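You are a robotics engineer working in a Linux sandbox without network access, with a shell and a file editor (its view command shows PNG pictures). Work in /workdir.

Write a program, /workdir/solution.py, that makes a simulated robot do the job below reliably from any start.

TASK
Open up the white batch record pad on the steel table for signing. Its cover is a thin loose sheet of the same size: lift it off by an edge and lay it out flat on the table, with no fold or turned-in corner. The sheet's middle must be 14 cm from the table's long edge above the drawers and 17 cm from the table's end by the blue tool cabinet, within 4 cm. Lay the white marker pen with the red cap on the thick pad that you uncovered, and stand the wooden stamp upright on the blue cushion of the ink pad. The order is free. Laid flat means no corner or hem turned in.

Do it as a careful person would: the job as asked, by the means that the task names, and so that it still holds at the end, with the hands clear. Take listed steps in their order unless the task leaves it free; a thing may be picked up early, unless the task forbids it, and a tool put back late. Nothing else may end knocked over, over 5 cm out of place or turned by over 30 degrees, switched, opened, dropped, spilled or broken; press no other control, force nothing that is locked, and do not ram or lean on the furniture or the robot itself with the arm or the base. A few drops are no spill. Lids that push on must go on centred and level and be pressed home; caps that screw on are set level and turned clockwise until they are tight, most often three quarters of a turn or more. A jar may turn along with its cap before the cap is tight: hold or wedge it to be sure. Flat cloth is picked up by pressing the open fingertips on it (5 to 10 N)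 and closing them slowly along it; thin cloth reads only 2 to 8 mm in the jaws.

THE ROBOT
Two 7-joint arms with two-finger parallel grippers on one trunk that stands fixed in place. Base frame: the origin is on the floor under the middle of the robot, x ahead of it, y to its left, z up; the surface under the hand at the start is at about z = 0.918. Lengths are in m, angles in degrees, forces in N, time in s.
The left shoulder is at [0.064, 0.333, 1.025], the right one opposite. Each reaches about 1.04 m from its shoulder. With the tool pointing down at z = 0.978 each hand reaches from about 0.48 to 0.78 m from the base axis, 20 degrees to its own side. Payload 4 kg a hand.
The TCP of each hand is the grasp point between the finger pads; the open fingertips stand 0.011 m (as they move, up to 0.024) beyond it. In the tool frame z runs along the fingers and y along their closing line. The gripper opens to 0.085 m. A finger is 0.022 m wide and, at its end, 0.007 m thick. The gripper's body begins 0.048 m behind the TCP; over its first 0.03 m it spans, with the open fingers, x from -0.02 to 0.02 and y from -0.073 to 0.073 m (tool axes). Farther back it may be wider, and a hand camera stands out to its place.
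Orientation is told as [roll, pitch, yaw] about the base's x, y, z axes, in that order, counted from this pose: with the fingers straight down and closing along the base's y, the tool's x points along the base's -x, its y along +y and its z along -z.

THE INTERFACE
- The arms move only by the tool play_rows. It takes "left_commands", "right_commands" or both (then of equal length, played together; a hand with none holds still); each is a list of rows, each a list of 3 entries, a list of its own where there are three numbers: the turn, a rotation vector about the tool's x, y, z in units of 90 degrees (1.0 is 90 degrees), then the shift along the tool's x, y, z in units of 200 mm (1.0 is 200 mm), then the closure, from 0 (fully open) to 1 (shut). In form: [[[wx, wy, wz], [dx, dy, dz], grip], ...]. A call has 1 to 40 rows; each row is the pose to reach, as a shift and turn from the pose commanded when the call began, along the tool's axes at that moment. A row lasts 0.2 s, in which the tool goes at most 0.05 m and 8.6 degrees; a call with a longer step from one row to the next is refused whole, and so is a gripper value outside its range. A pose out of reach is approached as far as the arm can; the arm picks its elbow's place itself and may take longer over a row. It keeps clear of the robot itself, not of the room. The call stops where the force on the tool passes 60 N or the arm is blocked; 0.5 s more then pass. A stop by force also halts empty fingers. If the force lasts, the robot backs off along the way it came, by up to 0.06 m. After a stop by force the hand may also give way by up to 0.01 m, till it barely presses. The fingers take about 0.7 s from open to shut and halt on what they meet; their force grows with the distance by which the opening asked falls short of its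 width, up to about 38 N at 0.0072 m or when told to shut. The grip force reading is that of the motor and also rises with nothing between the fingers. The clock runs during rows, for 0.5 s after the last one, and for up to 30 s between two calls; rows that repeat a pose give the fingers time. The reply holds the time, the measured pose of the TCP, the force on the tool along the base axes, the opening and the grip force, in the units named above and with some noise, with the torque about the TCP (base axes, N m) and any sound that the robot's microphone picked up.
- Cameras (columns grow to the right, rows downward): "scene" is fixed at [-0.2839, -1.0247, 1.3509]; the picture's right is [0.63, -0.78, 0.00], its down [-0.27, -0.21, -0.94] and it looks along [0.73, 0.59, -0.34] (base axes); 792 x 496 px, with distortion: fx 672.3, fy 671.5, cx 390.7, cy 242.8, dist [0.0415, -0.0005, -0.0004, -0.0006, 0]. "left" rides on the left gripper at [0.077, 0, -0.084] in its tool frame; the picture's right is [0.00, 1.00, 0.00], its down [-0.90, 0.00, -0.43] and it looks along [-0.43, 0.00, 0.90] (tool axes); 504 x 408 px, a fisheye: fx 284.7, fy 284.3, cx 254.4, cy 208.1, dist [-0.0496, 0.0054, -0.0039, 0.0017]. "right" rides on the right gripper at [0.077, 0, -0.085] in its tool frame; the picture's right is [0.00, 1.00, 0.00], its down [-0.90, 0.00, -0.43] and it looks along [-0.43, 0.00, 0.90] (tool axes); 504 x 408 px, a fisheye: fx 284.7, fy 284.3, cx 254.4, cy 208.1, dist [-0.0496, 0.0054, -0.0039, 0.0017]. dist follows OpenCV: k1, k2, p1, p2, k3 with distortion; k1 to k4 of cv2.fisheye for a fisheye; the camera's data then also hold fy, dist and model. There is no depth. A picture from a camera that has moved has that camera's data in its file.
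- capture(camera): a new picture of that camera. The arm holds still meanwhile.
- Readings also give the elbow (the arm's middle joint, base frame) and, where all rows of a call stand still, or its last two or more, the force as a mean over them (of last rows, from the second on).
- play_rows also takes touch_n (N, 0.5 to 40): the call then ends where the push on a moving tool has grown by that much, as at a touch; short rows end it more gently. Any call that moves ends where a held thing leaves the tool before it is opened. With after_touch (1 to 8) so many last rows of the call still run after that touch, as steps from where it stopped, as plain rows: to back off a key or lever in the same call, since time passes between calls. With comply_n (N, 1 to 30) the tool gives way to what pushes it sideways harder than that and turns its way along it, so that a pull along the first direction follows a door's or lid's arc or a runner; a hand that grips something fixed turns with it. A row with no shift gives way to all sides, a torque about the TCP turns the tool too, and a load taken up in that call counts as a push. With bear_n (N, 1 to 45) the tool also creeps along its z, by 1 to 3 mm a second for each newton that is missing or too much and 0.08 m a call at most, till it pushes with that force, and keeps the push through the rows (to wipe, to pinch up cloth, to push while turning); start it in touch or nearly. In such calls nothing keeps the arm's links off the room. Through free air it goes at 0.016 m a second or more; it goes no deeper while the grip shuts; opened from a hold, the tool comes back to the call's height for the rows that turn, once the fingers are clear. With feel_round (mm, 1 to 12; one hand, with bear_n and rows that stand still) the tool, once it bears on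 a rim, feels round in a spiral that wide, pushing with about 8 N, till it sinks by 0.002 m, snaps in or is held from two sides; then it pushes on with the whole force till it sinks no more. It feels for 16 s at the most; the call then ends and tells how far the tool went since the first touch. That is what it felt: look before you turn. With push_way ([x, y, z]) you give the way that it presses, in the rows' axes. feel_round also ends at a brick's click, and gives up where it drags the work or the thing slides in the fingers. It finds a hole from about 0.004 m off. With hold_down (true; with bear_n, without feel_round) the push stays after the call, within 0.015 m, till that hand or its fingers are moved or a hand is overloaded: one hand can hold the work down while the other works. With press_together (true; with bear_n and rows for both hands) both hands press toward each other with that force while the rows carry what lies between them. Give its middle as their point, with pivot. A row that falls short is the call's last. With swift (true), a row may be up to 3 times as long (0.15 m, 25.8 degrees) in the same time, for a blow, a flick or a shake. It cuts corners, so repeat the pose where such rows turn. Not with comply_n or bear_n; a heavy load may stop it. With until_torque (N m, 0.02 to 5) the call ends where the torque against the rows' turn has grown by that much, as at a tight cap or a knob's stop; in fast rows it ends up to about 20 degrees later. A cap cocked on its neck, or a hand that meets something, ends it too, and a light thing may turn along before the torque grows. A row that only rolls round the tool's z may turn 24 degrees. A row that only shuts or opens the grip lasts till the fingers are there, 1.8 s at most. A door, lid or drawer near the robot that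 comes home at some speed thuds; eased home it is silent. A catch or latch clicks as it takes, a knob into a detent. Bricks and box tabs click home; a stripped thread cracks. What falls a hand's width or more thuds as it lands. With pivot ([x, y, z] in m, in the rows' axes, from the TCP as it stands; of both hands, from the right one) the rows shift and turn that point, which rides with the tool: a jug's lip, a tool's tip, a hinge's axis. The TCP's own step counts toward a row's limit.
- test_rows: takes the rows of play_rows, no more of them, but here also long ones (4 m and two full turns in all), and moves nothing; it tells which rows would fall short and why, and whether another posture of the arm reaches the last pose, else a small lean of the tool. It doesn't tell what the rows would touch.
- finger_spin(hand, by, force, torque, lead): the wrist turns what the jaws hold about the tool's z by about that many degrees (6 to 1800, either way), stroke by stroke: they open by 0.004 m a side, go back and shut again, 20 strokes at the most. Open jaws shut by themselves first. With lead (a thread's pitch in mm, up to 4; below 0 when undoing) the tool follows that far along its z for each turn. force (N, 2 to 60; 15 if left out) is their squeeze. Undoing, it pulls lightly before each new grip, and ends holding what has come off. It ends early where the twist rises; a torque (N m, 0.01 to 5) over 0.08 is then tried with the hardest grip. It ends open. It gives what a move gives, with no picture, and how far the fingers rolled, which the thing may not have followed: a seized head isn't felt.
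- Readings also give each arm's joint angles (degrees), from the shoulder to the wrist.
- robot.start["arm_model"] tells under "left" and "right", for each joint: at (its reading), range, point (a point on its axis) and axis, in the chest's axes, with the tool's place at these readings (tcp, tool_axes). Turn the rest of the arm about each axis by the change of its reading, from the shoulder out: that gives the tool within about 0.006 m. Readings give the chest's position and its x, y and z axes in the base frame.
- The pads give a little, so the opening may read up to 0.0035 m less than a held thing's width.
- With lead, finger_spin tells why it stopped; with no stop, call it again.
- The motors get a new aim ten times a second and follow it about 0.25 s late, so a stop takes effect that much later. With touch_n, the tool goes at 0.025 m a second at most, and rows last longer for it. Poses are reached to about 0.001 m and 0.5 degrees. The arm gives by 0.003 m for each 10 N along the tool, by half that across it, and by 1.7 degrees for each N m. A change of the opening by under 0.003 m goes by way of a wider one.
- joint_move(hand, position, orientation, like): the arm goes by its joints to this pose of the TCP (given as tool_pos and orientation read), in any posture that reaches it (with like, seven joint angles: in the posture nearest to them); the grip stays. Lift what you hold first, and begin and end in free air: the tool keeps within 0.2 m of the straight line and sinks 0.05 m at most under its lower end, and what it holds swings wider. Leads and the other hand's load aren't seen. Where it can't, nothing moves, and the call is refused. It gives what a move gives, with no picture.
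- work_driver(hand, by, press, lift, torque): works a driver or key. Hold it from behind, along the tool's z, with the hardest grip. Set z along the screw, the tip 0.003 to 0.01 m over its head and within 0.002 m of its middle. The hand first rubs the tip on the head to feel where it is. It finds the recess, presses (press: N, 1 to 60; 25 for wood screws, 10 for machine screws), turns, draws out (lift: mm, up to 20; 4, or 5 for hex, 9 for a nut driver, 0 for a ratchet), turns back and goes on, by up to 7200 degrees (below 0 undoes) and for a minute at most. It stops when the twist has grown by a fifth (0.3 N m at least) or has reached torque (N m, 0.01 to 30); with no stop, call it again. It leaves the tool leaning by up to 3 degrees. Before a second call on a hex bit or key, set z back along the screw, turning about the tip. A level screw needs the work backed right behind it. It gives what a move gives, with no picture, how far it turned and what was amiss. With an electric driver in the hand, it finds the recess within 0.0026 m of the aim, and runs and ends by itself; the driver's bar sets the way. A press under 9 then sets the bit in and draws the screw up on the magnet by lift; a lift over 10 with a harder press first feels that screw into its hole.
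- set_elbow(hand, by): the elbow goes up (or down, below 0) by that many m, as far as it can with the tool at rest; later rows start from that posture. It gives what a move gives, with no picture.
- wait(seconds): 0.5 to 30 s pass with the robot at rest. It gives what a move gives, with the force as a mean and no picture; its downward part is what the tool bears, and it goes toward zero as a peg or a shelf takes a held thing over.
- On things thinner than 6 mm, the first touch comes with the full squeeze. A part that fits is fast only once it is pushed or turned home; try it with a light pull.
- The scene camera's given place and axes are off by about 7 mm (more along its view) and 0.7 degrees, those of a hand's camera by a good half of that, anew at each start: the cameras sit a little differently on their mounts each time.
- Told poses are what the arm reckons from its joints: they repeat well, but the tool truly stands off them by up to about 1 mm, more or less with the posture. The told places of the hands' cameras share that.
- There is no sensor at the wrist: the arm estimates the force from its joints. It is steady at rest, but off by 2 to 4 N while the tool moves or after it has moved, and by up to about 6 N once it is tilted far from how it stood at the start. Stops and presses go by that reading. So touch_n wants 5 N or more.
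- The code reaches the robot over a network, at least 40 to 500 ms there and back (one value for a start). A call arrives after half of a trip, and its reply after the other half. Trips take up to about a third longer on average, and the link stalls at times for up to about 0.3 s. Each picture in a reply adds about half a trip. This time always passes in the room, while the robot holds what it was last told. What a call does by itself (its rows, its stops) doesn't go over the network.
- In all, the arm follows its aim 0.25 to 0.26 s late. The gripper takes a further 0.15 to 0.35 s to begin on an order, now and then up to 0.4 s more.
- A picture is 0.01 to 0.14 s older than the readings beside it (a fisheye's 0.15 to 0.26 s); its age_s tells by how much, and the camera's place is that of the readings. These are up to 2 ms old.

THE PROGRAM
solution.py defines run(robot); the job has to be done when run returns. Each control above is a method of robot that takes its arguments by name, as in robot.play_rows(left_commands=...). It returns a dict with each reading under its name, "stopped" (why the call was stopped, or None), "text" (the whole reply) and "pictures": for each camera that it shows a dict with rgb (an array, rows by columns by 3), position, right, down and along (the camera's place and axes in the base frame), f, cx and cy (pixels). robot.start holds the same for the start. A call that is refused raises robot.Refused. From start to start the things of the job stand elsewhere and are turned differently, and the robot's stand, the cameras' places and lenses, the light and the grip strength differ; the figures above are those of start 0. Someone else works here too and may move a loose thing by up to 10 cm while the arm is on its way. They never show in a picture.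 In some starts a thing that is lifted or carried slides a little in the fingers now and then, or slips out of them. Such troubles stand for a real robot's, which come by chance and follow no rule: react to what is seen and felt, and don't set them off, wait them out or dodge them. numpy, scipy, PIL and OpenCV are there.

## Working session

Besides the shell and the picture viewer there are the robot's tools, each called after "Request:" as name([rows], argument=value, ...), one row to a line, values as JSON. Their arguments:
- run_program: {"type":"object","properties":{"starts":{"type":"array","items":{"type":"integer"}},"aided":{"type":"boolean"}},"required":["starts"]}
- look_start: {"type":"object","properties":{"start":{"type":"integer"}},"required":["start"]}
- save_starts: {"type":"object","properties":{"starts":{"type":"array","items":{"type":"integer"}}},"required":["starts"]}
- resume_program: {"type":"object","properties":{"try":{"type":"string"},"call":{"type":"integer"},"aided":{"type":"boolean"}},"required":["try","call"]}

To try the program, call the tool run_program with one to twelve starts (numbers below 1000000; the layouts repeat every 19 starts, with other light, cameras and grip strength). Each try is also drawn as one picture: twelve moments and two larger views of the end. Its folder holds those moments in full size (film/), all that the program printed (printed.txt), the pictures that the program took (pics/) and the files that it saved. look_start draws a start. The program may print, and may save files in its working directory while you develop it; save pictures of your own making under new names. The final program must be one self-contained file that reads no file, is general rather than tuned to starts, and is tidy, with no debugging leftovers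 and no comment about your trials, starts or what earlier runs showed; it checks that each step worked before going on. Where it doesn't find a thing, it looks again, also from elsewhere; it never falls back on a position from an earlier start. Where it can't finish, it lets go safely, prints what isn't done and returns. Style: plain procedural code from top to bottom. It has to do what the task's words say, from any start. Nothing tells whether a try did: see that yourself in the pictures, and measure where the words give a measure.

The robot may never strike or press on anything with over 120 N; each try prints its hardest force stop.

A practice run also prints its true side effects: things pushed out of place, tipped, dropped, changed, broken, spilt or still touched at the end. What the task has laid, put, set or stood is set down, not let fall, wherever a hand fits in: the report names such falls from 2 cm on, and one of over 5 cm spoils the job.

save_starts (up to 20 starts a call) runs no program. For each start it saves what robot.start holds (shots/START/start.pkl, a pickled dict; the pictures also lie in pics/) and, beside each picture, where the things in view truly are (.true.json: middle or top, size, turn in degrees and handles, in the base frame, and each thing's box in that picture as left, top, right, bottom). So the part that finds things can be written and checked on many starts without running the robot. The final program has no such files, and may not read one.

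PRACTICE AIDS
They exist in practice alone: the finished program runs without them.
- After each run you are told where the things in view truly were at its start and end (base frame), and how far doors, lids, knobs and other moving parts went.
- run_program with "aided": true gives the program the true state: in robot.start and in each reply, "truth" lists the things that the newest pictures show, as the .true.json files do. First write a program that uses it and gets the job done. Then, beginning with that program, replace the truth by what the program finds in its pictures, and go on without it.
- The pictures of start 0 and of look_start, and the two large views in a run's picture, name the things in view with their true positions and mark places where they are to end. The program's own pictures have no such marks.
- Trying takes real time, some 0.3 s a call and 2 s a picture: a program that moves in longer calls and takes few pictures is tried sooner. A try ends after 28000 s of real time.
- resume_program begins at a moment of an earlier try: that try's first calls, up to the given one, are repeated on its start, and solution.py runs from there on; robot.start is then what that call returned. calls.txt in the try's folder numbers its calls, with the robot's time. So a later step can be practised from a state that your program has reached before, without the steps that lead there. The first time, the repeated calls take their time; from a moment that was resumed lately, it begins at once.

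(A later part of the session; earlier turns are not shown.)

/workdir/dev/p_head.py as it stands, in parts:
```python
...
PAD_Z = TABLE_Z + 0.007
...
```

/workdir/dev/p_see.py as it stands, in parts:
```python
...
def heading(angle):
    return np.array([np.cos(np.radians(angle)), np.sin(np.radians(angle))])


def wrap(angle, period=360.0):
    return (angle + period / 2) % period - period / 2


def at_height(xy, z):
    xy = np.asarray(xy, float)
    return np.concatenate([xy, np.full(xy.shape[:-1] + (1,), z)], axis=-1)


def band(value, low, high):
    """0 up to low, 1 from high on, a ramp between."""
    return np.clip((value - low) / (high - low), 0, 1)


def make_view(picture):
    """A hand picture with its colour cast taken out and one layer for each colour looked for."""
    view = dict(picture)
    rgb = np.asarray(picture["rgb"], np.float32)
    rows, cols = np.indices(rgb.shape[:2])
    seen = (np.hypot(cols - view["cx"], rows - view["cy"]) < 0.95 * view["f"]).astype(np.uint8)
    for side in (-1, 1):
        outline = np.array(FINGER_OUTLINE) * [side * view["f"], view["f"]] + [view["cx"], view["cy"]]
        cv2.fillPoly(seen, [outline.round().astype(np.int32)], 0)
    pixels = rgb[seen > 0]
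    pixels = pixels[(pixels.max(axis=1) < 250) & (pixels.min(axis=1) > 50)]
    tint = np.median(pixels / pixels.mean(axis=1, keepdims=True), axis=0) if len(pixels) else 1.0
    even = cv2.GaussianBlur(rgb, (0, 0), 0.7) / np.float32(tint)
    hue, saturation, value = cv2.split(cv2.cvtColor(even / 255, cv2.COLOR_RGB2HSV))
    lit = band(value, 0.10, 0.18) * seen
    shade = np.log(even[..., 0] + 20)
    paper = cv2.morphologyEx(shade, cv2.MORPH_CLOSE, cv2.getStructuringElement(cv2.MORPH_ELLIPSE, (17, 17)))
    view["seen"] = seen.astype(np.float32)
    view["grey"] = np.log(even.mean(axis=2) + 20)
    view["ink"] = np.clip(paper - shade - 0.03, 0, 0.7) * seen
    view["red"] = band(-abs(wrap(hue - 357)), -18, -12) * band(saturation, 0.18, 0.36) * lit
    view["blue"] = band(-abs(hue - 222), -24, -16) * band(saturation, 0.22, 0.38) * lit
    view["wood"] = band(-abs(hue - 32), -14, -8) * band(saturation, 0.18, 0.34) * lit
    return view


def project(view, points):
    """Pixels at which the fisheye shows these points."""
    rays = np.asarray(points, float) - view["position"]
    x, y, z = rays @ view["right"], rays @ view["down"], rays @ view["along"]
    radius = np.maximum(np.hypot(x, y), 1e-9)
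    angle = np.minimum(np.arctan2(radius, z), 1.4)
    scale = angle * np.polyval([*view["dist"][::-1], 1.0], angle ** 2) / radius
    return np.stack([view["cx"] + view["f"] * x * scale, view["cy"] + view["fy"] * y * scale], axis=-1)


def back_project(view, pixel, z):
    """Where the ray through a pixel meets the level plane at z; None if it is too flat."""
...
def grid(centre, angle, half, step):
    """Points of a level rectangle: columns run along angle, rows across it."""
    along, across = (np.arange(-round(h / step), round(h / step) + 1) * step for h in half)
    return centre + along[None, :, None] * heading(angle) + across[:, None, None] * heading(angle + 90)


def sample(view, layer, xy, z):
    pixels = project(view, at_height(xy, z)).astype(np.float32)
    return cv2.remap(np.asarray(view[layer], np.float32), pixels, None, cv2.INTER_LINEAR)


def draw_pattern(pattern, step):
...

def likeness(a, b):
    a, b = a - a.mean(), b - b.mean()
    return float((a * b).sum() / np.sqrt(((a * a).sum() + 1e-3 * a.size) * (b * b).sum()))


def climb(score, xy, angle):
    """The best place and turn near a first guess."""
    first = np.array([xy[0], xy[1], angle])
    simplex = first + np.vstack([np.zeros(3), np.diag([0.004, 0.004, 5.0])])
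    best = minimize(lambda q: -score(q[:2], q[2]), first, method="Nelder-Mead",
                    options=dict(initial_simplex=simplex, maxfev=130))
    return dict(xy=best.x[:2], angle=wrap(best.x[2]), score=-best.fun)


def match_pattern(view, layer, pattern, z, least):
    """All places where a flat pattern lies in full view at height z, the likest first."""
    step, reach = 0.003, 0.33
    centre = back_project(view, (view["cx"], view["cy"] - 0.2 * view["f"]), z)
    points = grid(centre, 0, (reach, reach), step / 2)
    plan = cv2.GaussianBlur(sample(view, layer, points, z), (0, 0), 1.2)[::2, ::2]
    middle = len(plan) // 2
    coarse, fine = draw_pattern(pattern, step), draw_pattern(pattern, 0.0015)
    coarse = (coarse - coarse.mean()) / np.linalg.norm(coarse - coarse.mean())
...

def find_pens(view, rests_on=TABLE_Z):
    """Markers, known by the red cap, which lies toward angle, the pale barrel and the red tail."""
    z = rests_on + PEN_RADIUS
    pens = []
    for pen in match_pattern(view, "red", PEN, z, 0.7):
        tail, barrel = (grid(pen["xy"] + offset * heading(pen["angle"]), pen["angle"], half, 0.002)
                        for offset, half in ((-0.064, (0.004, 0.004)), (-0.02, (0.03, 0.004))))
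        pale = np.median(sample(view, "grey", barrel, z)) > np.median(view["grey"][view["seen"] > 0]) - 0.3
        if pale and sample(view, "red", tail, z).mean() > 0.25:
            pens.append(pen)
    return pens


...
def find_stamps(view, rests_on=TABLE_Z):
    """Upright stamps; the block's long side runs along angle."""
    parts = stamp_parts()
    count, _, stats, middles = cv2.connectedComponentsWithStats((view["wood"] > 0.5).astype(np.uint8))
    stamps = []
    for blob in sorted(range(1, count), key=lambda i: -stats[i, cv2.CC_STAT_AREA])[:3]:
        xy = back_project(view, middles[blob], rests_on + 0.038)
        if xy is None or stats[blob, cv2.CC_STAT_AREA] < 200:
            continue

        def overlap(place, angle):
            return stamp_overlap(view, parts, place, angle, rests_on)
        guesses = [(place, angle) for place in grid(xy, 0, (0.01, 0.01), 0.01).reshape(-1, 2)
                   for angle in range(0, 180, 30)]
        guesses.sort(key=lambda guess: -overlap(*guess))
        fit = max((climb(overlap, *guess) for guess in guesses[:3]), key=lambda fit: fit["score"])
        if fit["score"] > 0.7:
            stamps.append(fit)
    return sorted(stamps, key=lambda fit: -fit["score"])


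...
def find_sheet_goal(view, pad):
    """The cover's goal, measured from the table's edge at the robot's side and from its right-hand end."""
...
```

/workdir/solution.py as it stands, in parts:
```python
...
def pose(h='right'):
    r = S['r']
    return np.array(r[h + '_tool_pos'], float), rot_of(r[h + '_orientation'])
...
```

View /workdir/dev/m.png

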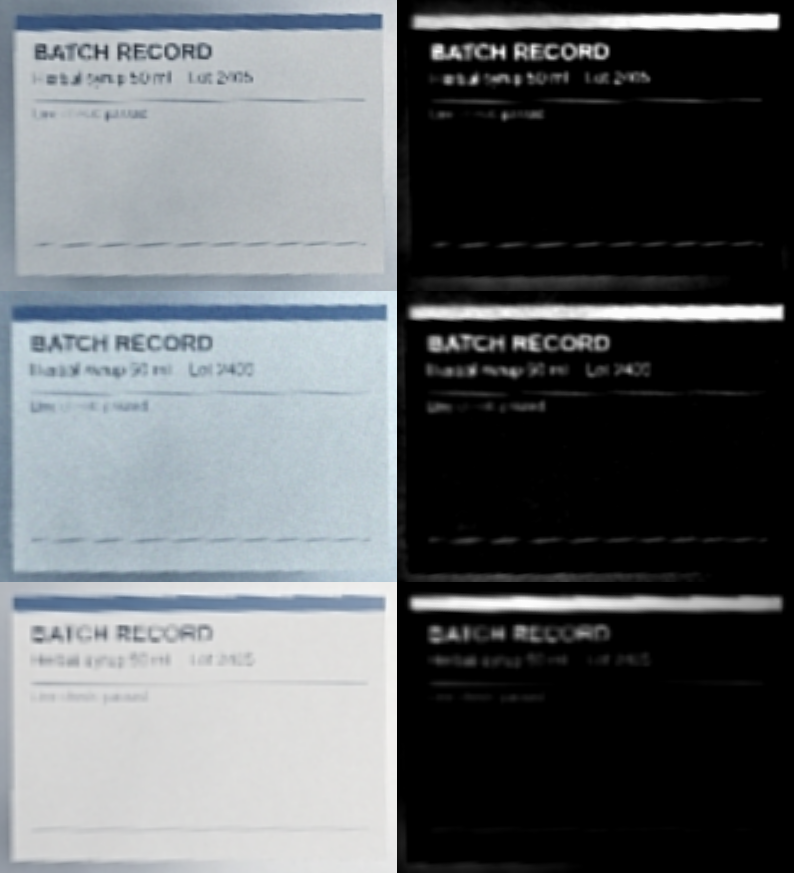

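```bash
cd /workdir; cat > dev/t7.py <<'E'
import pickle,sys
exec(open('dev/p_head.py').read()+open('dev/p_see.py').read())
cases=pickle.load(open('dev/cases.pkl','rb'))
cases=[c for c in cases if 'left' not in c[0] or c[0] in('0left','5left')]
views=[(n,make_view(p),T) for n,p,T in cases]
for clip,w,blur in ((0.25,0.5,1.0),(0.15,0.5,1.2),(0.15,0.35,1.2)):
    P=((73,52),[(-74,74,46.5,52.5,w),(-67,6,33.5,41,0.55),(-67,22,24,29.5,0.35),(-67,67,17.5,18.5,0.25),(-67,-20,11,14.5,0.15),(-67,67,-40.5,-39.5,0.25)])
    ok=[];bad=[]
    for n,v,T in views:
        v['i2']=np.minimum(cv2.GaussianBlur(v['ink'].astype(np.float32),(0,0),blur),clip)/clip
        F=match_pattern(v,'i2',P,PAD_Z,0.6)
        o=[f['score'] for f in F if np.linalg.norm(f['xy']-T['batch record pad']['centre'][:2])<0.02 and abs(wrap(f['angle']+90))<10]
        b=[f['score'] for f in F if not np.linalg.norm(f['xy']-T['batch record pad']['centre'][:2])<0.02]
        if o: ok.append(round(max(o),2))
        if b: bad.append(round(max(b),2))
    print(clip,w,'ok',len(ok),ok,'bad',sorted(bad)[::-1][:12])
E
python3 dev/t7.py
```

```text
0.25 0.5 ok 24 [np.float64(0.9), np.float64(0.91), np.float64(0.92), np.float64(0.88), np.float64(0.92), np.float64(0.92), np.float64(0.87), np.float64(0.9), np.float64(0.92), np.float64(0.87), np.float64(0.83), np.float64(0.78), np.float64(0.86), np.float64(0.79), np.float64(0.85), np.float64(0.82), np.float64(0.79), np.float64(0.89), np.float64(0.77), np.float64(0.85), np.float64(0.75), np.float64(0.84), np.float64(0.78), np.float64(0.89)] bad [np.float64(0.82), np.float64(0.8), np.float64(0.78), np.float64(0.74), np.float64(0.73), np.float64(0.73), np.float64(0.73), np.float64(0.71), np.float64(0.71), np.float64(0.7), np.float64(0.7), np.float64(0.69)]
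0.15 0.5 ok 22 [np.float64(0.91), np.float64(0.89), np.float64(0.91), np.float64(0.91), np.float64(0.93), np.float64(0.92), np.float64(0.9), np.float64(0.92), np.float64(0.92), np.float64(0.89), np.float64(0.85), np.float64(0.89), np.float64(0.78), np.float64(0.83), np.float64(0.79), np.float64(0.91), np.float64(0.75), np.float64(0.88), np.float64(0.75), np.float64(0.86), np.float64(0.8), np.float64(0.89)] bad [np.float64(0.83), np.float64(0.81), np.float64(0.8), np.float64(0.8), np.float64(0.76), np.float64(0.75), np.float64(0.74), np.float64(0.74), np.float64(0.73), np.float64(0.72), np.float64(0.72), np.float64(0.72)]
0.15 0.35 ok 20 [np.float64(0.87), np.float64(0.85), np.float64(0.88), np.float64(0.85), np.float64(0.89), np.float64(0.89), np.float64(0.84), np.float64(0.87), np.float64(0.89), np.float64(0.83), np.float64(0.77), np.float64(0.83), np.float64(0.77), np.float64(0.74), np.float64(0.86), np.float64(0.7), np.float64(0.81), np.float64(0.79), np.float64(0.7), np.float64(0.84)] bad [np.float64(0.78), np.float64(0.77), np.float64(0.77), np.float64(0.72), np.float64(0.71), np.float64(0.7), np.float64(0.69), np.float64(0.69), np.float64(0.69), np.float64(0.68), np.float64(0.68), np.float64(0.68)]
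```

```bash
cd /workdir; cat > dev/p_head.py <<'E'
"""Open the batch record pad, stand the stamp on the ink cushion and lay the marker on the pad.

The right hand does the work and finds everything with its own camera. A pinch would crease
the cover, so it is eased a little over the pad's side and taken flat by that edge.
Lengths are in m, angles in degrees, places in the base frame.
"""
import cv2
import numpy as np
from scipy.optimize import minimize
from scipy.spatial.transform import Rotation

TABLE_Z = 0.918
PAD_Z = TABLE_Z + 0.007
CUSHION_Z = TABLE_Z + 0.014
LOOK_Z, SURVEY_Z = TABLE_Z + 0.17, TABLE_Z + 0.25
GOAL_FROM_EDGE, GOAL_FROM_END = 0.14, 0.17
SHEET_SHORT, OVERHANG = 0.105, 0.020
PEN_RADIUS = 0.009
KNOB_HEIGHT, KNOB_RADIUS = 0.062, 0.0155

# Flat patterns in mm, along and across the thing: half the window, then boxes with their strength.
PRINT = ((73, 52), [(-74, 74, 46.5, 52.5, 0.5), (-67, 6, 33.5, 41, 0.55), (-67, 22, 24, 29.5, 0.35),
                    (-67, 67, 17.5, 18.5, 0.25), (-67, -20, 11, 14.5, 0.15), (-67, 67, -40.5, -39.5, 0.25)])
PEN = ((76, 17), [(18, 68, -9, 9, 1.0), (-68, -59, -8, 8, 1.0)])
CUSHION = ((58, 39), [(-49, 49, -30, 30, 1.0)])

# What the open fingers hide of a hand picture: one half of it, in focal lengths from its centre.
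FINGER_OUTLINE = [(0.0, 0.50), (0.26, 0.50), (0.30, 0.44), (0.255, 0.32), (0.265, 0.10), (0.44, 0.10),
                  (0.60, 0.24), (0.74, 0.29), (1.0, 0.52), (1.0, 1.0), (0.0, 1.0)]
OPEN = 0.085
DOWN = np.diag([-1.0, 1.0, -1.0])
UP = np.array([0.0, 0.0, 1.0])
E
python3 - <<'E'
s=open('dev/p_see.py').read()
s=s.replace('''    view["ink"] = np.clip(paper - shade - 0.03, 0, 0.7) * seen
''','''    view["ink"] = band(cv2.GaussianBlur(paper - shade, (0, 0), 1.0), 0.03, 0.28) * seen
''')
s=s.replace('''    view["blue"] = band(-abs(hue - 222), -24, -16) * band(saturation, 0.22, 0.38) * lit
''','''    view["blue"] = band(-abs(hue - 222), -24, -16) * band((even[..., 2] - even[..., 0]) / level, 0.12, 0.3) * seen
''')
s=s.replace('''    hue, saturation''','''    level = np.median(pixels) if len(pixels) else 128.0
    hue, saturation''')
open('dev/p_see.py','w').write(s)
E
cat > dev/t8.py <<'E'
import pickle,sys
exec(open('dev/p_head.py').read()+open('dev/p_see.py').read())
cases=pickle.load(open('dev/cases.pkl','rb'))
for n,p,T in cases:
    v=make_view(p); t=T['ink pad_top']
    F=match_pattern(v,'blue',CUSHION,CUSHION_Z,0.6)
    if F:
        f=F[0]; d=v['rgb'].astype(np.float32); v['r']=d
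        c=sample(v,'r',grid(f['xy'],f['angle'],(0.03,0.02),0.004),CUSHION_Z).reshape(-1,3).mean(0)
        print(n,'%.2f'%f['score'],((f['xy']-t['top'][:2])*1000).round(),round(wrap(f['angle']-t['yaw'],180)),c.round(),np.median(d[v['seen']>0],axis=0))
E
python3 dev/t8.py
```

```text
start22s1 0.95 [2. 0.] -1 [ 55.  96. 171.] [159. 171. 184.]
start22s2 0.95 [4. 0.] -1 [ 64. 105. 181.] [170. 183. 198.]
start22s3 0.96 [ 2. -1.] 0 [ 56.  93. 166.] [179. 189. 202.]
start22s4 0.68 [ 471. -235.] -23 [ 91. 164. 215.] [171. 181. 196.]
start22rubber stamp 0.95 [2. 1.] 0 [ 65. 101. 172.] [182. 193. 203.]
start22ink pad_top 0.97 [ 2. -0.] 0 [ 48.  85. 155.] [142. 154. 165.]
start27s0 0.91 [ 3. -3.] 0 [ 48.  89. 166.] [140. 160. 177.]
start27s1 0.90 [ 3. -3.] 0 [ 45.  81. 148.] [135. 151. 167.]
start27s2 0.72 [ 385. -201.] 64 [ 86. 135. 180.] [133. 151. 167.]
start27s3 0.89 [ 5. -3.] 0 [ 67. 102. 164.] [142. 160. 175.]
start27s4 0.62 [ 388. -432.] 66 [ 95. 177. 233.] [157. 178. 197.]
start27rubber stamp 0.93 [ 4. -1.] 0 [ 64.  97. 163.] [154. 173. 189.]
start27ink pad_top 0.92 [4. 3.] 0 [ 42.  79. 147.] [133. 150. 165.]
start36s0 0.92 [3. 5.] 0 [ 71. 114. 185.] [180. 184. 193.]
start36s1 0.92 [3. 5.] 0 [ 65. 107. 182.] [189. 193. 202.]
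start36s2 0.63 [374. -84.] 8 [111. 154. 191.] [180. 183. 195.]
start36s3 0.92 [4. 7.] 0 [ 71. 105. 168.] [185. 187. 195.]
start36rubber stamp 0.62 [373. -83.] 9 [111. 158. 198.] [190. 192. 209.]
start36ink pad_top 0.92 [4. 5.] -1 [ 67. 110. 186.] [192. 196. 203.]
0left 0.92 [4. 2.] 1 [ 57.  93. 160.] [139. 153. 165.]
0right 0.85 [2. 5.] 0 [ 53.  92. 164.] [153. 169. 183.]
1left 0.89 [ 1. -3.] -1 [ 60.  95. 162.] [153. 159. 167.]
1right 0.97 [-2. -8.] 0 [ 58.  90. 152.] [142. 149. 157.]
2right 0.89 [ 4. -1.] 0 [ 59.  99. 174.] [173. 182. 193.]
3left 0.93 [-0.  2.] 0 [ 57.  98. 176.] [167. 184. 202.]
3right 0.84 [2. 4.] 0 [ 53.  99. 181.] [161. 180. 197.]
5left 0.93 [-4.  2.] 0 [ 63. 106. 186.] [168. 176. 188.]
6left 0.94 [-3. -5.] 1 [ 66. 104. 175.] [190. 186. 188.]
7right 0.91 [-3. -1.] 0 [ 54.  92. 164.] [149. 165. 179.]
8left 0.95 [-3.  1.] 0 [ 53.  92. 165.] [144. 156. 168.]
9left 0.93 [1. 1.] 0 [ 63. 103. 173.] [157. 165. 174.]
10right 0.95 [-2.  2.] 0 [ 83. 109. 160.] [177. 176. 178.]
12left 0.92 [-0. -2.] 0 [ 60.  94. 160.] [160. 158. 165.]
13left 0.96 [2. 1.] 0 [ 65. 105. 176.] [160. 170. 179.]
13right 0.92 [-1. -1.] 0 [ 65. 110. 190.] [174. 192. 205.]
14left 0.87 [-7. -4.] 0 [ 76. 117. 193.] [188. 197. 209.]
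14right 0.90 [-0. -1.] 1 [ 64. 100. 172.] [153. 160. 174.]
16left 0.94 [1. 4.] -1 [ 67. 112. 191.] [189. 200. 210.]
16right 0.88 [-8.  5.] -1 [ 67. 107. 185.] [182. 193. 207.]
17left 0.96 [ 1. -0.] 0 [ 59. 100. 172.] [168. 179. 188.]
17right 0.90 [-8.  5.] 0 [ 63.  99. 164.] [165. 175. 184.]
18left 0.93 [-4. -8.] 0 [ 47.  75. 135.] [145. 155. 166.]
18right 0.95 [-1.  0.] 0 [ 44.  76. 143.] [156. 166. 179.]
```

```bash
cd /workdir; python3 - <<'E'
s=open('dev/p_see.py').read()
a=s.index('def make_view'); b=s.index('def project')
s=s[:a]+'''def make_view(picture, width):
    """A hand picture with its colour cast taken out and one layer for each colour looked for."""
    view = dict(picture)
    rgb = np.asarray(picture["rgb"], np.float32)
    rows, cols = np.indices(rgb.shape[:2])
    seen = (np.hypot(cols - view["cx"], rows - view["cy"]) < 0.95 * view["f"]).astype(np.uint8)
    for side in (-1, 1):
        for inward in np.linspace(0, 3.6 * (OPEN - width), 4):
            outline = (np.array(FINGER_OUTLINE) - [inward, 0]) * [side * view["f"], view["f"]]
            cv2.fillPoly(seen, [(outline + [view["cx"], view["cy"]]).round().astype(np.int32)], 0)
    pixels = rgb[seen > 0]
    pixels = pixels[(pixels.max(axis=1) < 254) & (pixels.min(axis=1) > 30)]
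    tint = np.median(pixels / pixels.mean(axis=1, keepdims=True), axis=0)
    even = cv2.GaussianBlur(rgb, (0, 0), 0.7) / np.float32(tint)
    hue, saturation, value = cv2.split(cv2.cvtColor(even / 255, cv2.COLOR_RGB2HSV))
    coloured = band(saturation, 0.18, 0.35) * band(value, 0.10, 0.18) * seen
    shade = np.log(even[..., 0] + 20)
    paper = cv2.morphologyEx(shade, cv2.MORPH_CLOSE, cv2.getStructuringElement(cv2.MORPH_ELLIPSE, (17, 17)))
    blueness = (even[..., 2] - even[..., 0]) / np.median(pixels)
    view["seen"] = seen
    view["grey"] = np.log(even.mean(axis=2) + 20)
    view["ink"] = band(cv2.GaussianBlur(paper - shade, (0, 0), 1.0), 0.03, 0.28) * seen
    view["blue"] = band(-abs(hue - 222), -24, -16) * band(blueness, 0.12, 0.3) * seen
    view["red"] = band(-abs(wrap(hue - 357)), -18, -12) * coloured
    view["wood"] = band(-abs(hue - 32), -14, -8) * coloured
    view["bare"] = seen * (cv2.dilate(view["red"] + view["wood"], np.ones((9, 9), np.uint8)) < 0.5)
    return view


'''+s[b:]
a=s.index('def likeness'); b=s.index('def climb')
s=s[:a]+'''def likeness(a, b):
    a, b = a - a.mean(), b - b.mean()
    return float((a * b).sum() / np.sqrt(((a * a).sum() + 1e-3 * a.size) * (b * b).sum() + 1e-9))


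'''+s[b:]
a=s.index('def match_pattern'); b=s.index('def find_pens')
s=s[:a]+'''def fit_pattern(view, layer, pattern, z, guess, mask="seen"):
    """The best fit of a flat pattern near a guess, judged where the mask leaves it in sight."""
    half, drawn = np.array(pattern[0]) / 1000, draw_pattern(pattern, 0.0015)

    def score(xy, angle):
        points = grid(xy, angle, half, 0.0015)
        shown = sample(view, mask, points, z) > 0.5
        if shown.mean() < 0.25:
            return 0.0
        return likeness(sample(view, layer, points, z)[shown], drawn[shown])
    return climb(score, guess["xy"], guess["angle"])


def match_pattern(view, layer, pattern, z, least):
    """All places where a flat pattern lies in full view at height z, the likest first."""
    step, reach = 0.003, 0.33
    centre = back_project(view, (view["cx"], view["cy"] - 0.2 * view["f"]), z)
    points = grid(centre, 0, (reach, reach), step / 2)
    plan = cv2.GaussianBlur(sample(view, layer, points, z), (0, 0), 1.2)[::2, ::2]
    middle = len(plan) // 2
    drawn = draw_pattern(pattern, step)
    drawn = (drawn - drawn.mean()) / np.linalg.norm(drawn - drawn.mean())
    guesses = []
    for angle in range(0, 360, 6):
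        turned = cv2.warpAffine(plan, cv2.getRotationMatrix2D((middle, middle), angle, 1), plan.shape)
        mean, square = (cv2.blur(image, drawn.shape[::-1]) for image in (turned, turned * turned))
        scores = cv2.filter2D(turned, -1, drawn) / np.sqrt((abs(square - mean * mean) + 2e-3) * drawn.size)
        _, score, _, (col, row) = cv2.minMaxLoc(scores)
        xy = centre + step * ((col - middle) * heading(angle) + (row - middle) * heading(angle + 90))
        guesses.append(dict(xy=xy, angle=angle, score=score))
    tried, found = [], []
    for guess in best_first(guesses):
        if guess["score"] < least - 0.15 or len(tried) == 5:
            break
        if any(apart(guess, other) < 0.02 and abs(wrap(guess["angle"] - other["angle"])) < 40 for other in tried):
            continue
        tried.append(guess)
        fit = fit_pattern(view, layer, pattern, z, guess)
        window = grid(fit["xy"], fit["angle"], np.array(pattern[0]) / 1000, 0.005)
        if fit["score"] > least and sample(view, "seen", window, z).mean() > 0.95:
            found.append(fit)
    return best_first(found)


def find_prints(view, z=PAD_Z):
    """Printed faces, of the cover or of the pad. The blue stripe lies toward angle + 90."""
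    prints, text = [], draw_pattern(PRINT, 0.0015)[4:-7]
    for fit in match_pattern(view, "ink", PRINT, z, 0.72):
        face = sample(view, "ink", grid(fit["xy"], fit["angle"], np.array(PRINT[0]) / 1000, 0.0015), z)
        stripe = grid(fit["xy"] + 0.0495 * heading(fit["angle"] + 90), fit["angle"], (0.065, 0.001), 0.001)
        if likeness(face[4:-7], text) > 0.5 and sample(view, "blue", stripe, z).mean() > 0.15:
            prints.append(fit)
    return prints


def find_cushions(view):
    return match_pattern(view, "blue", CUSHION, CUSHION_Z, 0.8)


'''+s[b:]
s=s.replace('''def make_view(''','''def apart(one, other):
    return np.linalg.norm(one["xy"] - other["xy"])


def best_first(fits):
    return sorted(fits, key=lambda fit: -fit["score"])


def make_view(''')
s=s.replace('return sorted(stamps, key=lambda fit: -fit["score"])','return best_first(stamps)')
s+='''

def find_obstacles(views):
    """Points on whatever stands up from the table: where three views in a row agree at one height."""
    step, window = 0.002, (7, 7)
    places = np.array([view["position"][:2] for view in views])
    low, high = places.min(axis=0) - [0.25, 0.12], places.max(axis=0) + [0.3, 0.2]
    points = grid((low + high) / 2, 0, (high - low) / 2, step)
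    heights = TABLE_Z + np.arange(-0.01, 0.125, 0.005)
    agreement = np.zeros((len(heights), *points.shape[:2]), np.float32)
    for level, z in enumerate(heights):
        patches = []
        for view in views:
            grey = sample(view, "grey", points, z)
            detail = cv2.GaussianBlur(grey, (0, 0), 0.7) - cv2.GaussianBlur(grey, (0, 0), 2.0)
            detail *= cv2.erode(sample(view, "seen", points, z), np.ones((9, 9), np.uint8)) > 0.99
            patches.append((detail, np.sqrt(abs(cv2.blur(detail * detail, window)) + 1e-4)))
        for a, b, c in zip(patches, patches[1:], patches[2:]):
            alike = [cv2.blur(p[0] * q[0], window) / (p[1] * q[1]) for p, q in ((a, b), (b, c), (a, c))]
            agreement[level] = np.maximum(agreement[level], np.min(alike, axis=0))
    tops = heights[agreement.argmax(axis=0)]
    tall = (agreement.max(axis=0) > 0.75) & (tops > TABLE_Z + 0.025)
    return np.dstack([points, tops])[::2, ::2][tall[::2, ::2]]
'''
open('dev/p_see.py','w').write(s)
E
cat > dev/p_move.py <<'E'


# ---------------------------------------------------------------- the arm

def tool_axes(yaw, lean=0.0):
    """Fingers down, turned by yaw and then leaned about the tool's x."""
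    return Rotation.from_euler("ZX", [yaw, -lean], degrees=True).as_matrix() @ DOWN


def tip_length(width):
    """How far the fingertips stand beyond the TCP at this opening."""
    return np.sqrt(0.057 ** 2 - (width / 2 - 0.006) ** 2) - 0.033


def wrist_yaws(angle):
    """The yaws that put the tool's x on the line of angle and that the wrist can take anywhere."""
    return [yaw for yaw in (angle % 180, angle % 180 + 180) if 55 <= yaw <= 305]


def note(arm, reply):
    roll, pitch, yaw = reply["right_orientation"]
    arm.update(position=np.array(reply["right_tool_pos"], float), yaw=(yaw + 30) % 360 - 30, lean=-roll,
               axes=Rotation.from_euler("xyz", [roll, pitch, yaw], degrees=True).as_matrix() @ DOWN,
               gap=reply["right_grip_width"], squeeze=reply["right_grasp_force"])


def move(arm, *stops, **options):
    """Take the right hand through the stops; False if it was stopped on the way.

    A stop names what changes of position, yaw, lean and width, and may set the step of a row
    or the least number of rows. An empty stop is a short rest.
    """
    now, poses = np.array([*arm["position"], arm["yaw"], arm["lean"], arm["width"]]), []
    for stop in stops:
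        then = np.array([*stop.get("position", now[:3]), stop.get("yaw", now[3]), stop.get("lean", now[4]),
                         stop.get("width", now[5])])
        count = max(stop.get("rows", 1), np.linalg.norm(then[:3] - now[:3]) / stop.get("step", 0.035),
                    abs(then[3:5] - now[3:5]).sum() / 7.5)
        poses += list(np.linspace(now, then, int(np.ceil(count)) + 1)[1:])
        now = then
    for first in range(0, len(poses), 40):
        rows = []
        for *position, yaw, lean, width in poses[first:first + 40]:
            turn = Rotation.from_matrix(arm["axes"].T @ tool_axes(yaw, lean)).as_rotvec(degrees=True) / 90
            shift = (position - arm["position"]) @ arm["axes"] / 0.2
            rows.append([turn.tolist(), shift.tolist(), float(np.clip(1 - width / OPEN, 0, 1))])
        reply = arm["robot"].play_rows(right_commands=rows, **options)
        note(arm, reply)
        arm["width"] = width
        log(arm, reply, poses[first:first + 40][-1], options)  # DEV
        if reply["stopped"]:
            return False
    return True


def take_posture(arm, xy, z):
    """Go by the joints to a posture with the elbow up and out, from which every later pose is in reach."""
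    toward = np.degrees(np.arctan2(xy[1] + 0.333, xy[0] - 0.064))
    like = [toward - 10, 14, -5, 100, 0, 70, -90 - toward]
    note(arm, arm["robot"].joint_move(hand="right", position=[float(xy[0]), float(xy[1]), z], orientation=[0, 0, 90],
                                      like=[float(angle) for angle in like]))


def rise(arm):
    """Straight up, clear of everything on the table."""
    if arm["position"][2] < LOOK_Z - 0.005:
        move(arm, dict(position=at_height(arm["position"][:2], LOOK_Z), step=0.025))


def look(arm):
    picture = dict(arm["robot"].capture(camera="right")["pictures"]["right"])
    for key in ("position", "right", "down", "along", "dist"):
        picture[key] = np.array(picture[key], float)
    picture["position"] += arm["axes"] @ arm["camera_shift"]
    return make_view(picture, arm["gap"])


def look_from(arm, xy, yaw, z=LOOK_Z):
    """Hold the open hand over a place and take a picture."""
    rise(arm)
    move(arm, dict(position=at_height(xy, z), yaw=yaw, lean=0, width=OPEN), {})
    return look(arm)


def touch_down(arm, z, depth):
    """Sink till something at the TCP's height z is felt, by depth more at the most; True if it was felt."""
    return not move(arm, dict(position=at_height(arm["position"][:2], z - depth), step=0.0015), touch_n=5)


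def search(arm, find, name, last=None):
    """Look for a thing round where it was last seen, then over the whole table from two sides."""
    nearby = [] if last is None else [(np.minimum(last["xy"], [0.58, 0.0]), yaw) for yaw in (90, 180, 270)]
    everywhere = [((x, y), yaw) for yaw in (90, 200) for y in np.arange(-0.05, -0.8, -0.18) for x in (0.38, 0.55)]
    for xy, yaw in nearby + everywhere:
        found = find(look_from(arm, xy, yaw, SURVEY_Z))
        if found:
            return found[0]
    raise RuntimeError(f"the {name} was not found")
E
cat > dev/p_job.py <<'E'


# ---------------------------------------------------------------- getting to know the table

def survey(arm):
    """Sweep the table in a zigzag and note where everything is."""
    places = [(0.44 + 0.05 * (i % 2), -0.01 - 0.052 * i) for i in range(12)]
    take_posture(arm, places[0], SURVEY_Z)
    views = [look_from(arm, xy, 90, SURVEY_Z) for xy in places]
    scene = dict(obstacles=find_obstacles(views))
    for name, find in (("cover", find_prints), ("cushion", find_cushions), ("stamp", find_stamps),
                       ("marker", find_pens)):
        found = best_first([fit for view in views[1::2] for fit in find(view)])
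        scene[name] = found[0] if found else search(arm, find, name)
        report(name, scene[name])  # DEV
    scene["obstacles"] = scene["obstacles"][np.linalg.norm(scene["obstacles"][:, :2] - scene["stamp"]["xy"], axis=1) > 0.045]
    return scene


def calibrate(arm, scene):
    """Two looks at the closed pad from opposite sides tell how far the camera sits off its given place."""
    for _ in range(3):
        looks = [find_prints(look_from(arm, scene["cover"]["xy"], yaw)) for yaw in (270, 90)]
        if all(looks) and apart(looks[0][0], looks[1][0]) < 0.03:
            error = (looks[0][0]["xy"] - looks[1][0]["xy"]) / 2
            arm["camera_shift"] += at_height(error, 0) @ arm["axes"]
            scene["cover"] = dict(looks[1][0], xy=looks[1][0]["xy"] + error)
            scene["pad"] = dict(scene["cover"], angle=wrap(scene["cover"]["angle"] + 180))
            print("shift", arm["camera_shift"].round(4)); report("cover", scene["cover"])  # DEV
            return
        scene["cover"] = search(arm, find_prints, "pad", scene["cover"])
    raise RuntimeError("the pad was not seen clearly")


def measure_goal(arm, scene):
    """Find the cover's goal from the table's corner; a second look has to agree with the first."""
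    goals = []
    for shift, z in (((0, -0.13), 0.21), ((-0.03, -0.2), 0.19), ((0.02, -0.17), 0.25), ((-0.04, -0.25), 0.23)):
        goal = find_sheet_goal(look_from(arm, scene["pad"]["xy"] + shift, 0, TABLE_Z + z), scene["pad"])
        print("goal", goal)  # DEV
        if goal is not None:
            if any(apart(goal, other) < 0.012 for other in goals):
                return goal
            goals.append(goal)
    raise RuntimeError("the table's corner was not found")


# ---------------------------------------------------------------- the cover

def find_cover(view, pad):
    """The print that is not the pad's own, on the pad or on the table."""
    covers = []
    for fit in find_prints(view):
        if apart(fit, pad) > 0.07:
            covers.append(fit_pattern(view, "ink", PRINT, TABLE_Z + 0.001, fit))
        elif apart(fit, pad) > 0.02 or abs(wrap(fit["angle"] - pad["angle"])) > 30:
            covers.append(fit)
    return covers


def slide_cover(arm, cover, z, target):
    """Ease the cover along under the shut fingertips till its middle is at the target."""
    contact = z + tip_length(0)
    move(arm, dict(position=at_height(cover["xy"], contact + 0.03), width=0),
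         dict(position=at_height(cover["xy"], contact + 0.008), rows=3))
    arm["empty_squeeze"] = arm["squeeze"]
    if touch_down(arm, contact, 0.008):
        move(arm, dict(rows=2), dict(position=at_height(target, arm["position"][2]), step=0.003), {}, bear_n=3)
    move(arm, dict(position=arm["position"] + 0.02 * UP, step=0.01))


def carry_cover(arm, cover, goal):
    """Take the cover by its overhanging edge and lay it out at the goal; False if the fingers stay empty."""
    facing = wrap(cover["angle"] + 90, 180)
    yaw, ahead = facing + 90, at_height(heading(facing), 0)

    def tip_at(place, lean, width, **pace):
        reach = tool_axes(yaw, lean) @ [0, width / 2, tip_length(width)]
        return dict(position=place - reach, yaw=yaw, lean=lean, width=width, **pace)

    lean, width = 48, 0.014
    edge = at_height(cover["xy"], TABLE_Z) - SHEET_SHORT / 2 * ahead
    take_posture(arm, cover["xy"], LOOK_Z)
    move(arm, dict(width=width))
    move(arm, tip_at(edge - 0.007 * ahead + 0.032 * UP, lean, width),
         tip_at(edge - 0.007 * ahead + 0.012 * UP, lean, width, rows=3))
    if move(arm, tip_at(edge - 0.007 * ahead - 0.003 * UP, lean, width, step=0.001), touch_n=5):
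        return False
    move(arm, dict(position=arm["position"] + 0.014 * ahead, step=0.002), touch_n=15)
    tip = arm["position"] + arm["axes"] @ [0, width / 2, tip_length(width)]
    move(arm, tip_at(tip + 0.005 * ahead + 0.005 * UP, lean, 0, rows=4),
         tip_at(tip + 0.006 * ahead + 0.009 * UP, lean, 0, rows=2),
         tip_at(tip + 0.008 * ahead + 0.03 * UP, lean, 0, rows=4))
    if arm["gap"] < 0.0002 and arm["squeeze"] < arm["empty_squeeze"] + 2:
        move(arm, dict(width=width))
        return False
    end = at_height(goal["xy"], TABLE_Z + 0.02) - SHEET_SHORT / 2 * ahead
    lean = 55
    if move(arm, tip_at(tip + 0.03 * ahead + 0.11 * UP, lean, 0, step=0.008),
            tip_at(end + 0.035 * ahead + 0.095 * UP, lean, 0, step=0.012)):
        move(arm, tip_at(end + 0.005 * ahead + 0.04 * UP, lean, 0, step=0.006),
             tip_at(end, lean, 0, step=0.006), touch_n=10)
    here = arm["position"]
    move(arm, dict(width=0.008, rows=2), dict(position=here - 0.004 * UP, rows=2),
         dict(position=here - 0.02 * ahead - 0.004 * UP, rows=4),
         dict(position=here - 0.02 * ahead + 0.05 * UP, rows=3))
    return True


def open_pad(arm, scene):
    """Get the cover off the pad and flat on its goal."""
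    pad, goal = scene["pad"], scene["goal"]

    def find(view):
        return find_cover(view, pad)
    for _ in range(12):
        found = find(look_from(arm, scene["cover"]["xy"], 90))
        cover = found[0] if found else search(arm, find, "cover", scene["cover"])
        moved, scene["cover"] = apart(cover, scene["cover"]), cover
        report("cover", cover)  # DEV
        ahead = heading(wrap(pad["angle"] + 90, 180))
        overhang = (pad["xy"] - cover["xy"]) @ ahead
        if not found or moved > 0.02:
            continue
        if apart(cover, goal) < 0.02:
            return True
        if apart(cover, pad) > 0.07:
            slide_cover(arm, cover, TABLE_Z, goal["xy"])
            scene["cover"] = goal
        elif abs(overhang - OVERHANG) > 0.006:
            # Far enough to the right as well, for the leaning hand to have room before the shoulder.
            aside = np.clip(-0.56 - pad["xy"][1], -0.04, 0) * np.array([-ahead[1], ahead[0]])
            scene["cover"] = dict(cover, xy=pad["xy"] - OVERHANG * ahead + aside)
            slide_cover(arm, cover, PAD_Z, scene["cover"]["xy"])
        elif carry_cover(arm, cover, goal):
            scene["cover"] = goal
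    return False


# ---------------------------------------------------------------- the stamp and the marker

# How a thing is taken: half its length, its height and thickness, the TCP's height over its foot,
# the opening on the way in, and the shifts along it and leans of the hand that may be used.
STAMP = dict(name="stamp", find=find_stamps, half=0.031, height=0.078, thickness=0.031, hold=0.062,
             opening=0.055, shifts=(0,), leans=(0,))
MARKER = dict(name="marker", find=find_pens, half=0.068, height=0.018, thickness=0.018, hold=0.026,
              opening=0.036, shifts=(0, -0.012, 0.012, -0.024, 0.024), leans=(0, -12, 12))


def hand_boxes(width):
    """Fingers, links, knuckles and camera in the tool's axes: least x, greatest x, half y, lowest z."""
    return [(-0.011, 0.011, width / 2 + 0.008, 0.024), (-0.02, 0.02, width / 2 + 0.031, -0.018),
            (-0.03, 0.03, 0.07, -0.05), (-0.06, 0.10, 0.04, -0.062)]


def crowding(obstacles, position, axes, boxes):
    """0 if every obstacle is well clear of the boxes; it grows as they come near or inside."""
    x, y, z = ((obstacles - position) @ axes).T
    gaps = [np.max([least - x, x - most, abs(y) - half, z - lowest], axis=0) for least, most, half, lowest in boxes]
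    return float((np.maximum(0.012 - np.min(gaps, axis=0), 0) ** 2).sum() * 1e4)


def obstacles_for(scene, kind):
    if kind is STAMP:
        return scene["obstacles"]
    knob = at_height(grid(scene["stamp"]["xy"], 0, (0.016, 0.016), 0.004).reshape(-1, 2), CUSHION_Z + STAMP["height"])
    return np.vstack([scene["obstacles"], knob])


def plan_grasp(arm, kind, thing, obstacles):
    """The grasp across the thing that leaves the hand the most room."""
    grasps = []
    for yaw in wrist_yaws(thing["angle"]):
        for shift in kind["shifts"]:
            for lean in kind["leans"]:
                axes = tool_axes(yaw, lean)
                middle = at_height(thing["xy"] + shift * heading(thing["angle"]), TABLE_Z + kind["height"] - kind["thickness"] / 2)
                depth = kind["hold"] - kind["height"] + kind["thickness"] / 2 + abs(lean) * 0.0003
                position = middle - depth * axes[:, 2]
                cost = (crowding(obstacles, position, axes, hand_boxes(kind["opening"]))
                        + 100 * abs(shift) + abs(lean) / 4 + abs(yaw - arm["yaw"]) / 200)
                grasps.append(dict(position=position, yaw=yaw, lean=lean, score=-cost))
    return best_first(grasps)[0]


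def holds(arm, kind):
    return abs(arm["gap"] - kind["thickness"]) < 0.006


def pick_up(arm, scene, kind):
    """Take the thing from the table, looking again on the way down; True if it is in the fingers."""
    name, find, obstacles = kind["name"], kind["find"], obstacles_for(scene, kind)
    grasp = plan_grasp(arm, kind, scene[name], obstacles)
    for z in (LOOK_Z, TABLE_Z + kind["height"] + 0.05):
        if z == LOOK_Z:
            found = find(look_from(arm, grasp["position"][:2], grasp["yaw"]))
        else:
            way_in = tool_axes(grasp["yaw"], grasp["lean"])[:, 2]
            move(arm, dict(grasp, position=grasp["position"] - way_in * (z - grasp["position"][2]),
                           width=kind["opening"], step=0.02), {})
            found = find(look(arm))
        last, scene[name] = scene[name], found[0] if found else search(arm, find, name, scene[name])
        report(name, scene[name])  # DEV
        if not found or apart(last, scene[name]) > 0.015 or abs(wrap(last["angle"] - scene[name]["angle"], 180)) > 15:
            return False
        grasp = plan_grasp(arm, kind, scene[name], obstacles)
    way_in = tool_axes(grasp["yaw"], grasp["lean"])[:, 2]
    print("grasp", grasp)  # DEV
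    move(arm, dict(grasp, position=grasp["position"] - way_in * (kind["height"] + 0.035 - kind["hold"]), rows=2))
    move(arm, dict(grasp, step=0.004), touch_n=8)
    if np.linalg.norm(arm["position"] - grasp["position"]) < 0.004:
        move(arm, dict(width=0), {})
        if holds(arm, kind):
            return True
    let_go(arm, kind)
    return False


def let_go(arm, kind):
    """Open the fingers and draw them straight back."""
    move(arm, dict(width=kind["opening"]), {})
    move(arm, dict(position=arm["position"] - 0.05 * arm["axes"][:, 2], step=0.012))
    rise(arm)


def plan_carry(start, end, lean, boxes, obstacles):
    """Stops from start to end (position and yaw each), as low and as straight as the obstacles allow."""
    (first, first_yaw), (last, last_yaw) = start, end
    middle, side = (first + last) / 2, np.cross(UP, last - first)
    vias = [middle + bow * side for bow in (0, -0.2, 0.2, -0.4, 0.4)]
    ways = []
    for lift in (0.032, 0.075, 0.12):
        for via in (via for via in vias if via[0] >= min(first[0], last[0])):
            for via_yaw in ((first_yaw + last_yaw) / 2, first_yaw, last_yaw):
                stops = np.array([[*at_height(place[:2], first[2] + lift), yaw] for place, yaw in
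                                  ((first, first_yaw), (via, via_yaw), (last, last_yaw))])
                poses = np.vstack([np.linspace(a, b, 8) for a, b in zip(stops, stops[1:])])
                cost = (max(crowding(obstacles, pose[:3], tool_axes(pose[3], lean), boxes) for pose in poses)
                        + 300 * lift + 20 * np.linalg.norm(via - middle))
                ways.append(dict(stops=stops, score=-cost))
    print("carry", best_first(ways)[0]["stops"].round(3).tolist(), best_first(ways)[0]["score"])  # DEV
    return [dict(position=stop[:3], yaw=stop[3], step=0.015) for stop in best_first(ways)[0]["stops"]]


def bring(arm, scene, kind, target, z, still_there):
    """Carry the thing in hand to the target and set it down there, lined up with it."""
    thing, lean = scene[kind["name"]], arm["lean"]
    start = (arm["position"], arm["yaw"])
    foot = (at_height(thing["xy"], TABLE_Z) - arm["position"]) @ arm["axes"]
    yaw = min(wrist_yaws(target["angle"]), key=lambda yaw: abs(yaw - arm["yaw"]))
    end = (at_height(target["xy"], z) - tool_axes(yaw, lean) @ foot, yaw)
    load = (foot[0] - kind["half"], foot[0] + kind["half"], kind["thickness"] / 2, foot[2])
    stops = plan_carry(start, end, lean, hand_boxes(kind["thickness"]) + [load], obstacles_for(scene, kind))
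    for leg in (stops[:1], stops[1:]):
        move(arm, *leg, {})
        if not holds(arm, kind):
            scene[kind["name"]] = dict(thing, xy=arm["position"][:2])
            move(arm, dict(width=kind["opening"]))
            return
    if still_there(look(arm)):
        scene[kind["name"]] = dict(target)
    else:
        move(arm, *stops[::-1], {})
        end = start
    for _ in range(2):
        if touch_down(arm, end[0][2], 0.008) and arm["position"][2] < end[0][2] + 0.004:
            break
    let_go(arm, kind)


def stand_stamp(arm, scene):
    """Get the stamp to stand on the cushion."""
    def fit_cushion(view):
        fit = fit_pattern(view, "blue", CUSHION, CUSHION_Z, scene["cushion"], "bare")
        report("cushion", fit)  # DEV
        return fit if fit["score"] > 0.75 and apart(fit, scene["cushion"]) < 0.012 else None
    for _ in range(8):
        view = look_from(arm, scene["cushion"]["xy"], wrist_yaws(scene["cushion"]["angle"])[0])
        cushion = scene["cushion"] = fit_cushion(view) or search(arm, find_cushions, "ink pad", scene["cushion"])
        for stamp in find_stamps(view, CUSHION_Z): report("stamp", stamp)  # DEV
        if any(apart(stamp, cushion) < 0.015 for stamp in find_stamps(view, CUSHION_Z)):
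            return True
        if pick_up(arm, scene, STAMP):
            bring(arm, scene, STAMP, cushion, CUSHION_Z, fit_cushion)
    return False


def lay_marker(arm, scene):
    """Get the marker to lie on the open pad."""
    def fit_pad(view):
        fit = fit_pattern(view, "ink", PRINT, PAD_Z, scene["pad"], "bare")
        report("pad", fit)  # DEV
        return fit if fit["score"] > 0.6 and apart(fit, scene["pad"]) < 0.012 else None

    def find_pad(view):
        return [fit for fit in find_prints(view) if apart(fit, scene["cover"]) > 0.05]
    for _ in range(8):
        view = look_from(arm, scene["pad"]["xy"], 90)
        pad = scene["pad"] = fit_pad(view) or search(arm, find_pad, "pad", scene["pad"])
        for pen in find_pens(view, PAD_Z): report("marker", pen)  # DEV
        if any(apart(pen, pad) < 0.03 for pen in find_pens(view, PAD_Z)):
            return True
        if pick_up(arm, scene, MARKER):
            bring(arm, scene, MARKER, pad, PAD_Z, lambda view: True)
    return False


def run(robot):
    arm = dict(robot=robot, width=OPEN, camera_shift=np.zeros(3), empty_squeeze=0.0)
    note(arm, robot.start)
    robot.joint_move(hand="left", position=[0.38, 0.30, 1.25], orientation=[0, 0, 30],
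                     like=list(robot.start["left_joint angles"]))
    scene = survey(arm)
    calibrate(arm, scene)
    scene["goal"] = measure_goal(arm, scene)
    print(open_pad(arm, scene))
    print(stand_stamp(arm, scene))
    print(lay_marker(arm, scene))
    look_from(arm, scene["pad"]["xy"], 90, SURVEY_Z)
E
cat > dev/p_dev.py <<'E'


def log(arm, reply, pose, options):
    off = (arm["position"] - pose[:3]) * 1000
    if reply["stopped"] or options or np.linalg.norm(off) > 2.5 or pose[5] < 0.02 or abs(wrap(arm["yaw"] - pose[3])) > 1.5:
        print("  t%.0f" % reply["t"], arm["position"].round(4).tolist(), "off", off.round(1).tolist(), "yaw %.0f lean %.0f" % (arm["yaw"], arm["lean"]),
              "w %.4f f %.1f" % (arm["gap"], arm["squeeze"]), "F", reply["right_force"], options or "", (reply["stopped"] or "")[:60])


def report(name, fit):
    print(name, fit["xy"].round(4).tolist(), "%.1f" % fit["angle"], "%.2f" % fit["score"])
E
cat > dev/build.sh <<'E'
#!/bin/bash
# build.sh [final]
cd /workdir
if [ "$1" = final ]; then cat dev/p_head.py dev/p_see.py dev/p_move.py dev/p_job.py | grep -v '# DEV$' > solution.py
else cat dev/p_head.py dev/p_see.py dev/p_dev.py dev/p_move.py dev/p_job.py > solution.py; fi
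python3 -c "import ast;ast.parse(open('/workdir/solution.py').read())" && wc -l solution.py
E
chmod +x dev/build.sh; dev/build.sh; python3 - <<'E'
import pickle
st=pickle.load(open('/workdir/shots/0/start.pkl','rb')); print([k for k in st]); print({k:type(v) for k,v in st['pictures']['right'].items()})
E
```

```text
756 solution.py
['stopped', 'text', 't', 'left_tool_pos', 'left_orientation', 'left_force', 'left_torque', 'left_grip_width', 'left_grasp_force', 'left_joint angles', 'left_elbow', 'right_tool_pos', 'right_orientation', 'right_force', 'right_torque', 'right_grip_width', 'right_grasp_force', 'right_joint angles', 'right_elbow', 'chest position', 'chest axes', 'pictures', 'arm_model']
{'position': <class 'numpy.ndarray'>, 'right': <class 'numpy.ndarray'>, 'down': <class 'numpy.ndarray'>, 'along': <class 'numpy.ndarray'>, 'f': <class 'float'>, 'cx': <class 'float'>, 'cy': <class 'float'>, 'fy': <class 'float'>, 'dist': <class 'numpy.ndarray'>, 'model': <class 'str'>, 'age_s': <class 'float'>, 'rgb': <class 'numpy.ndarray'>}
```

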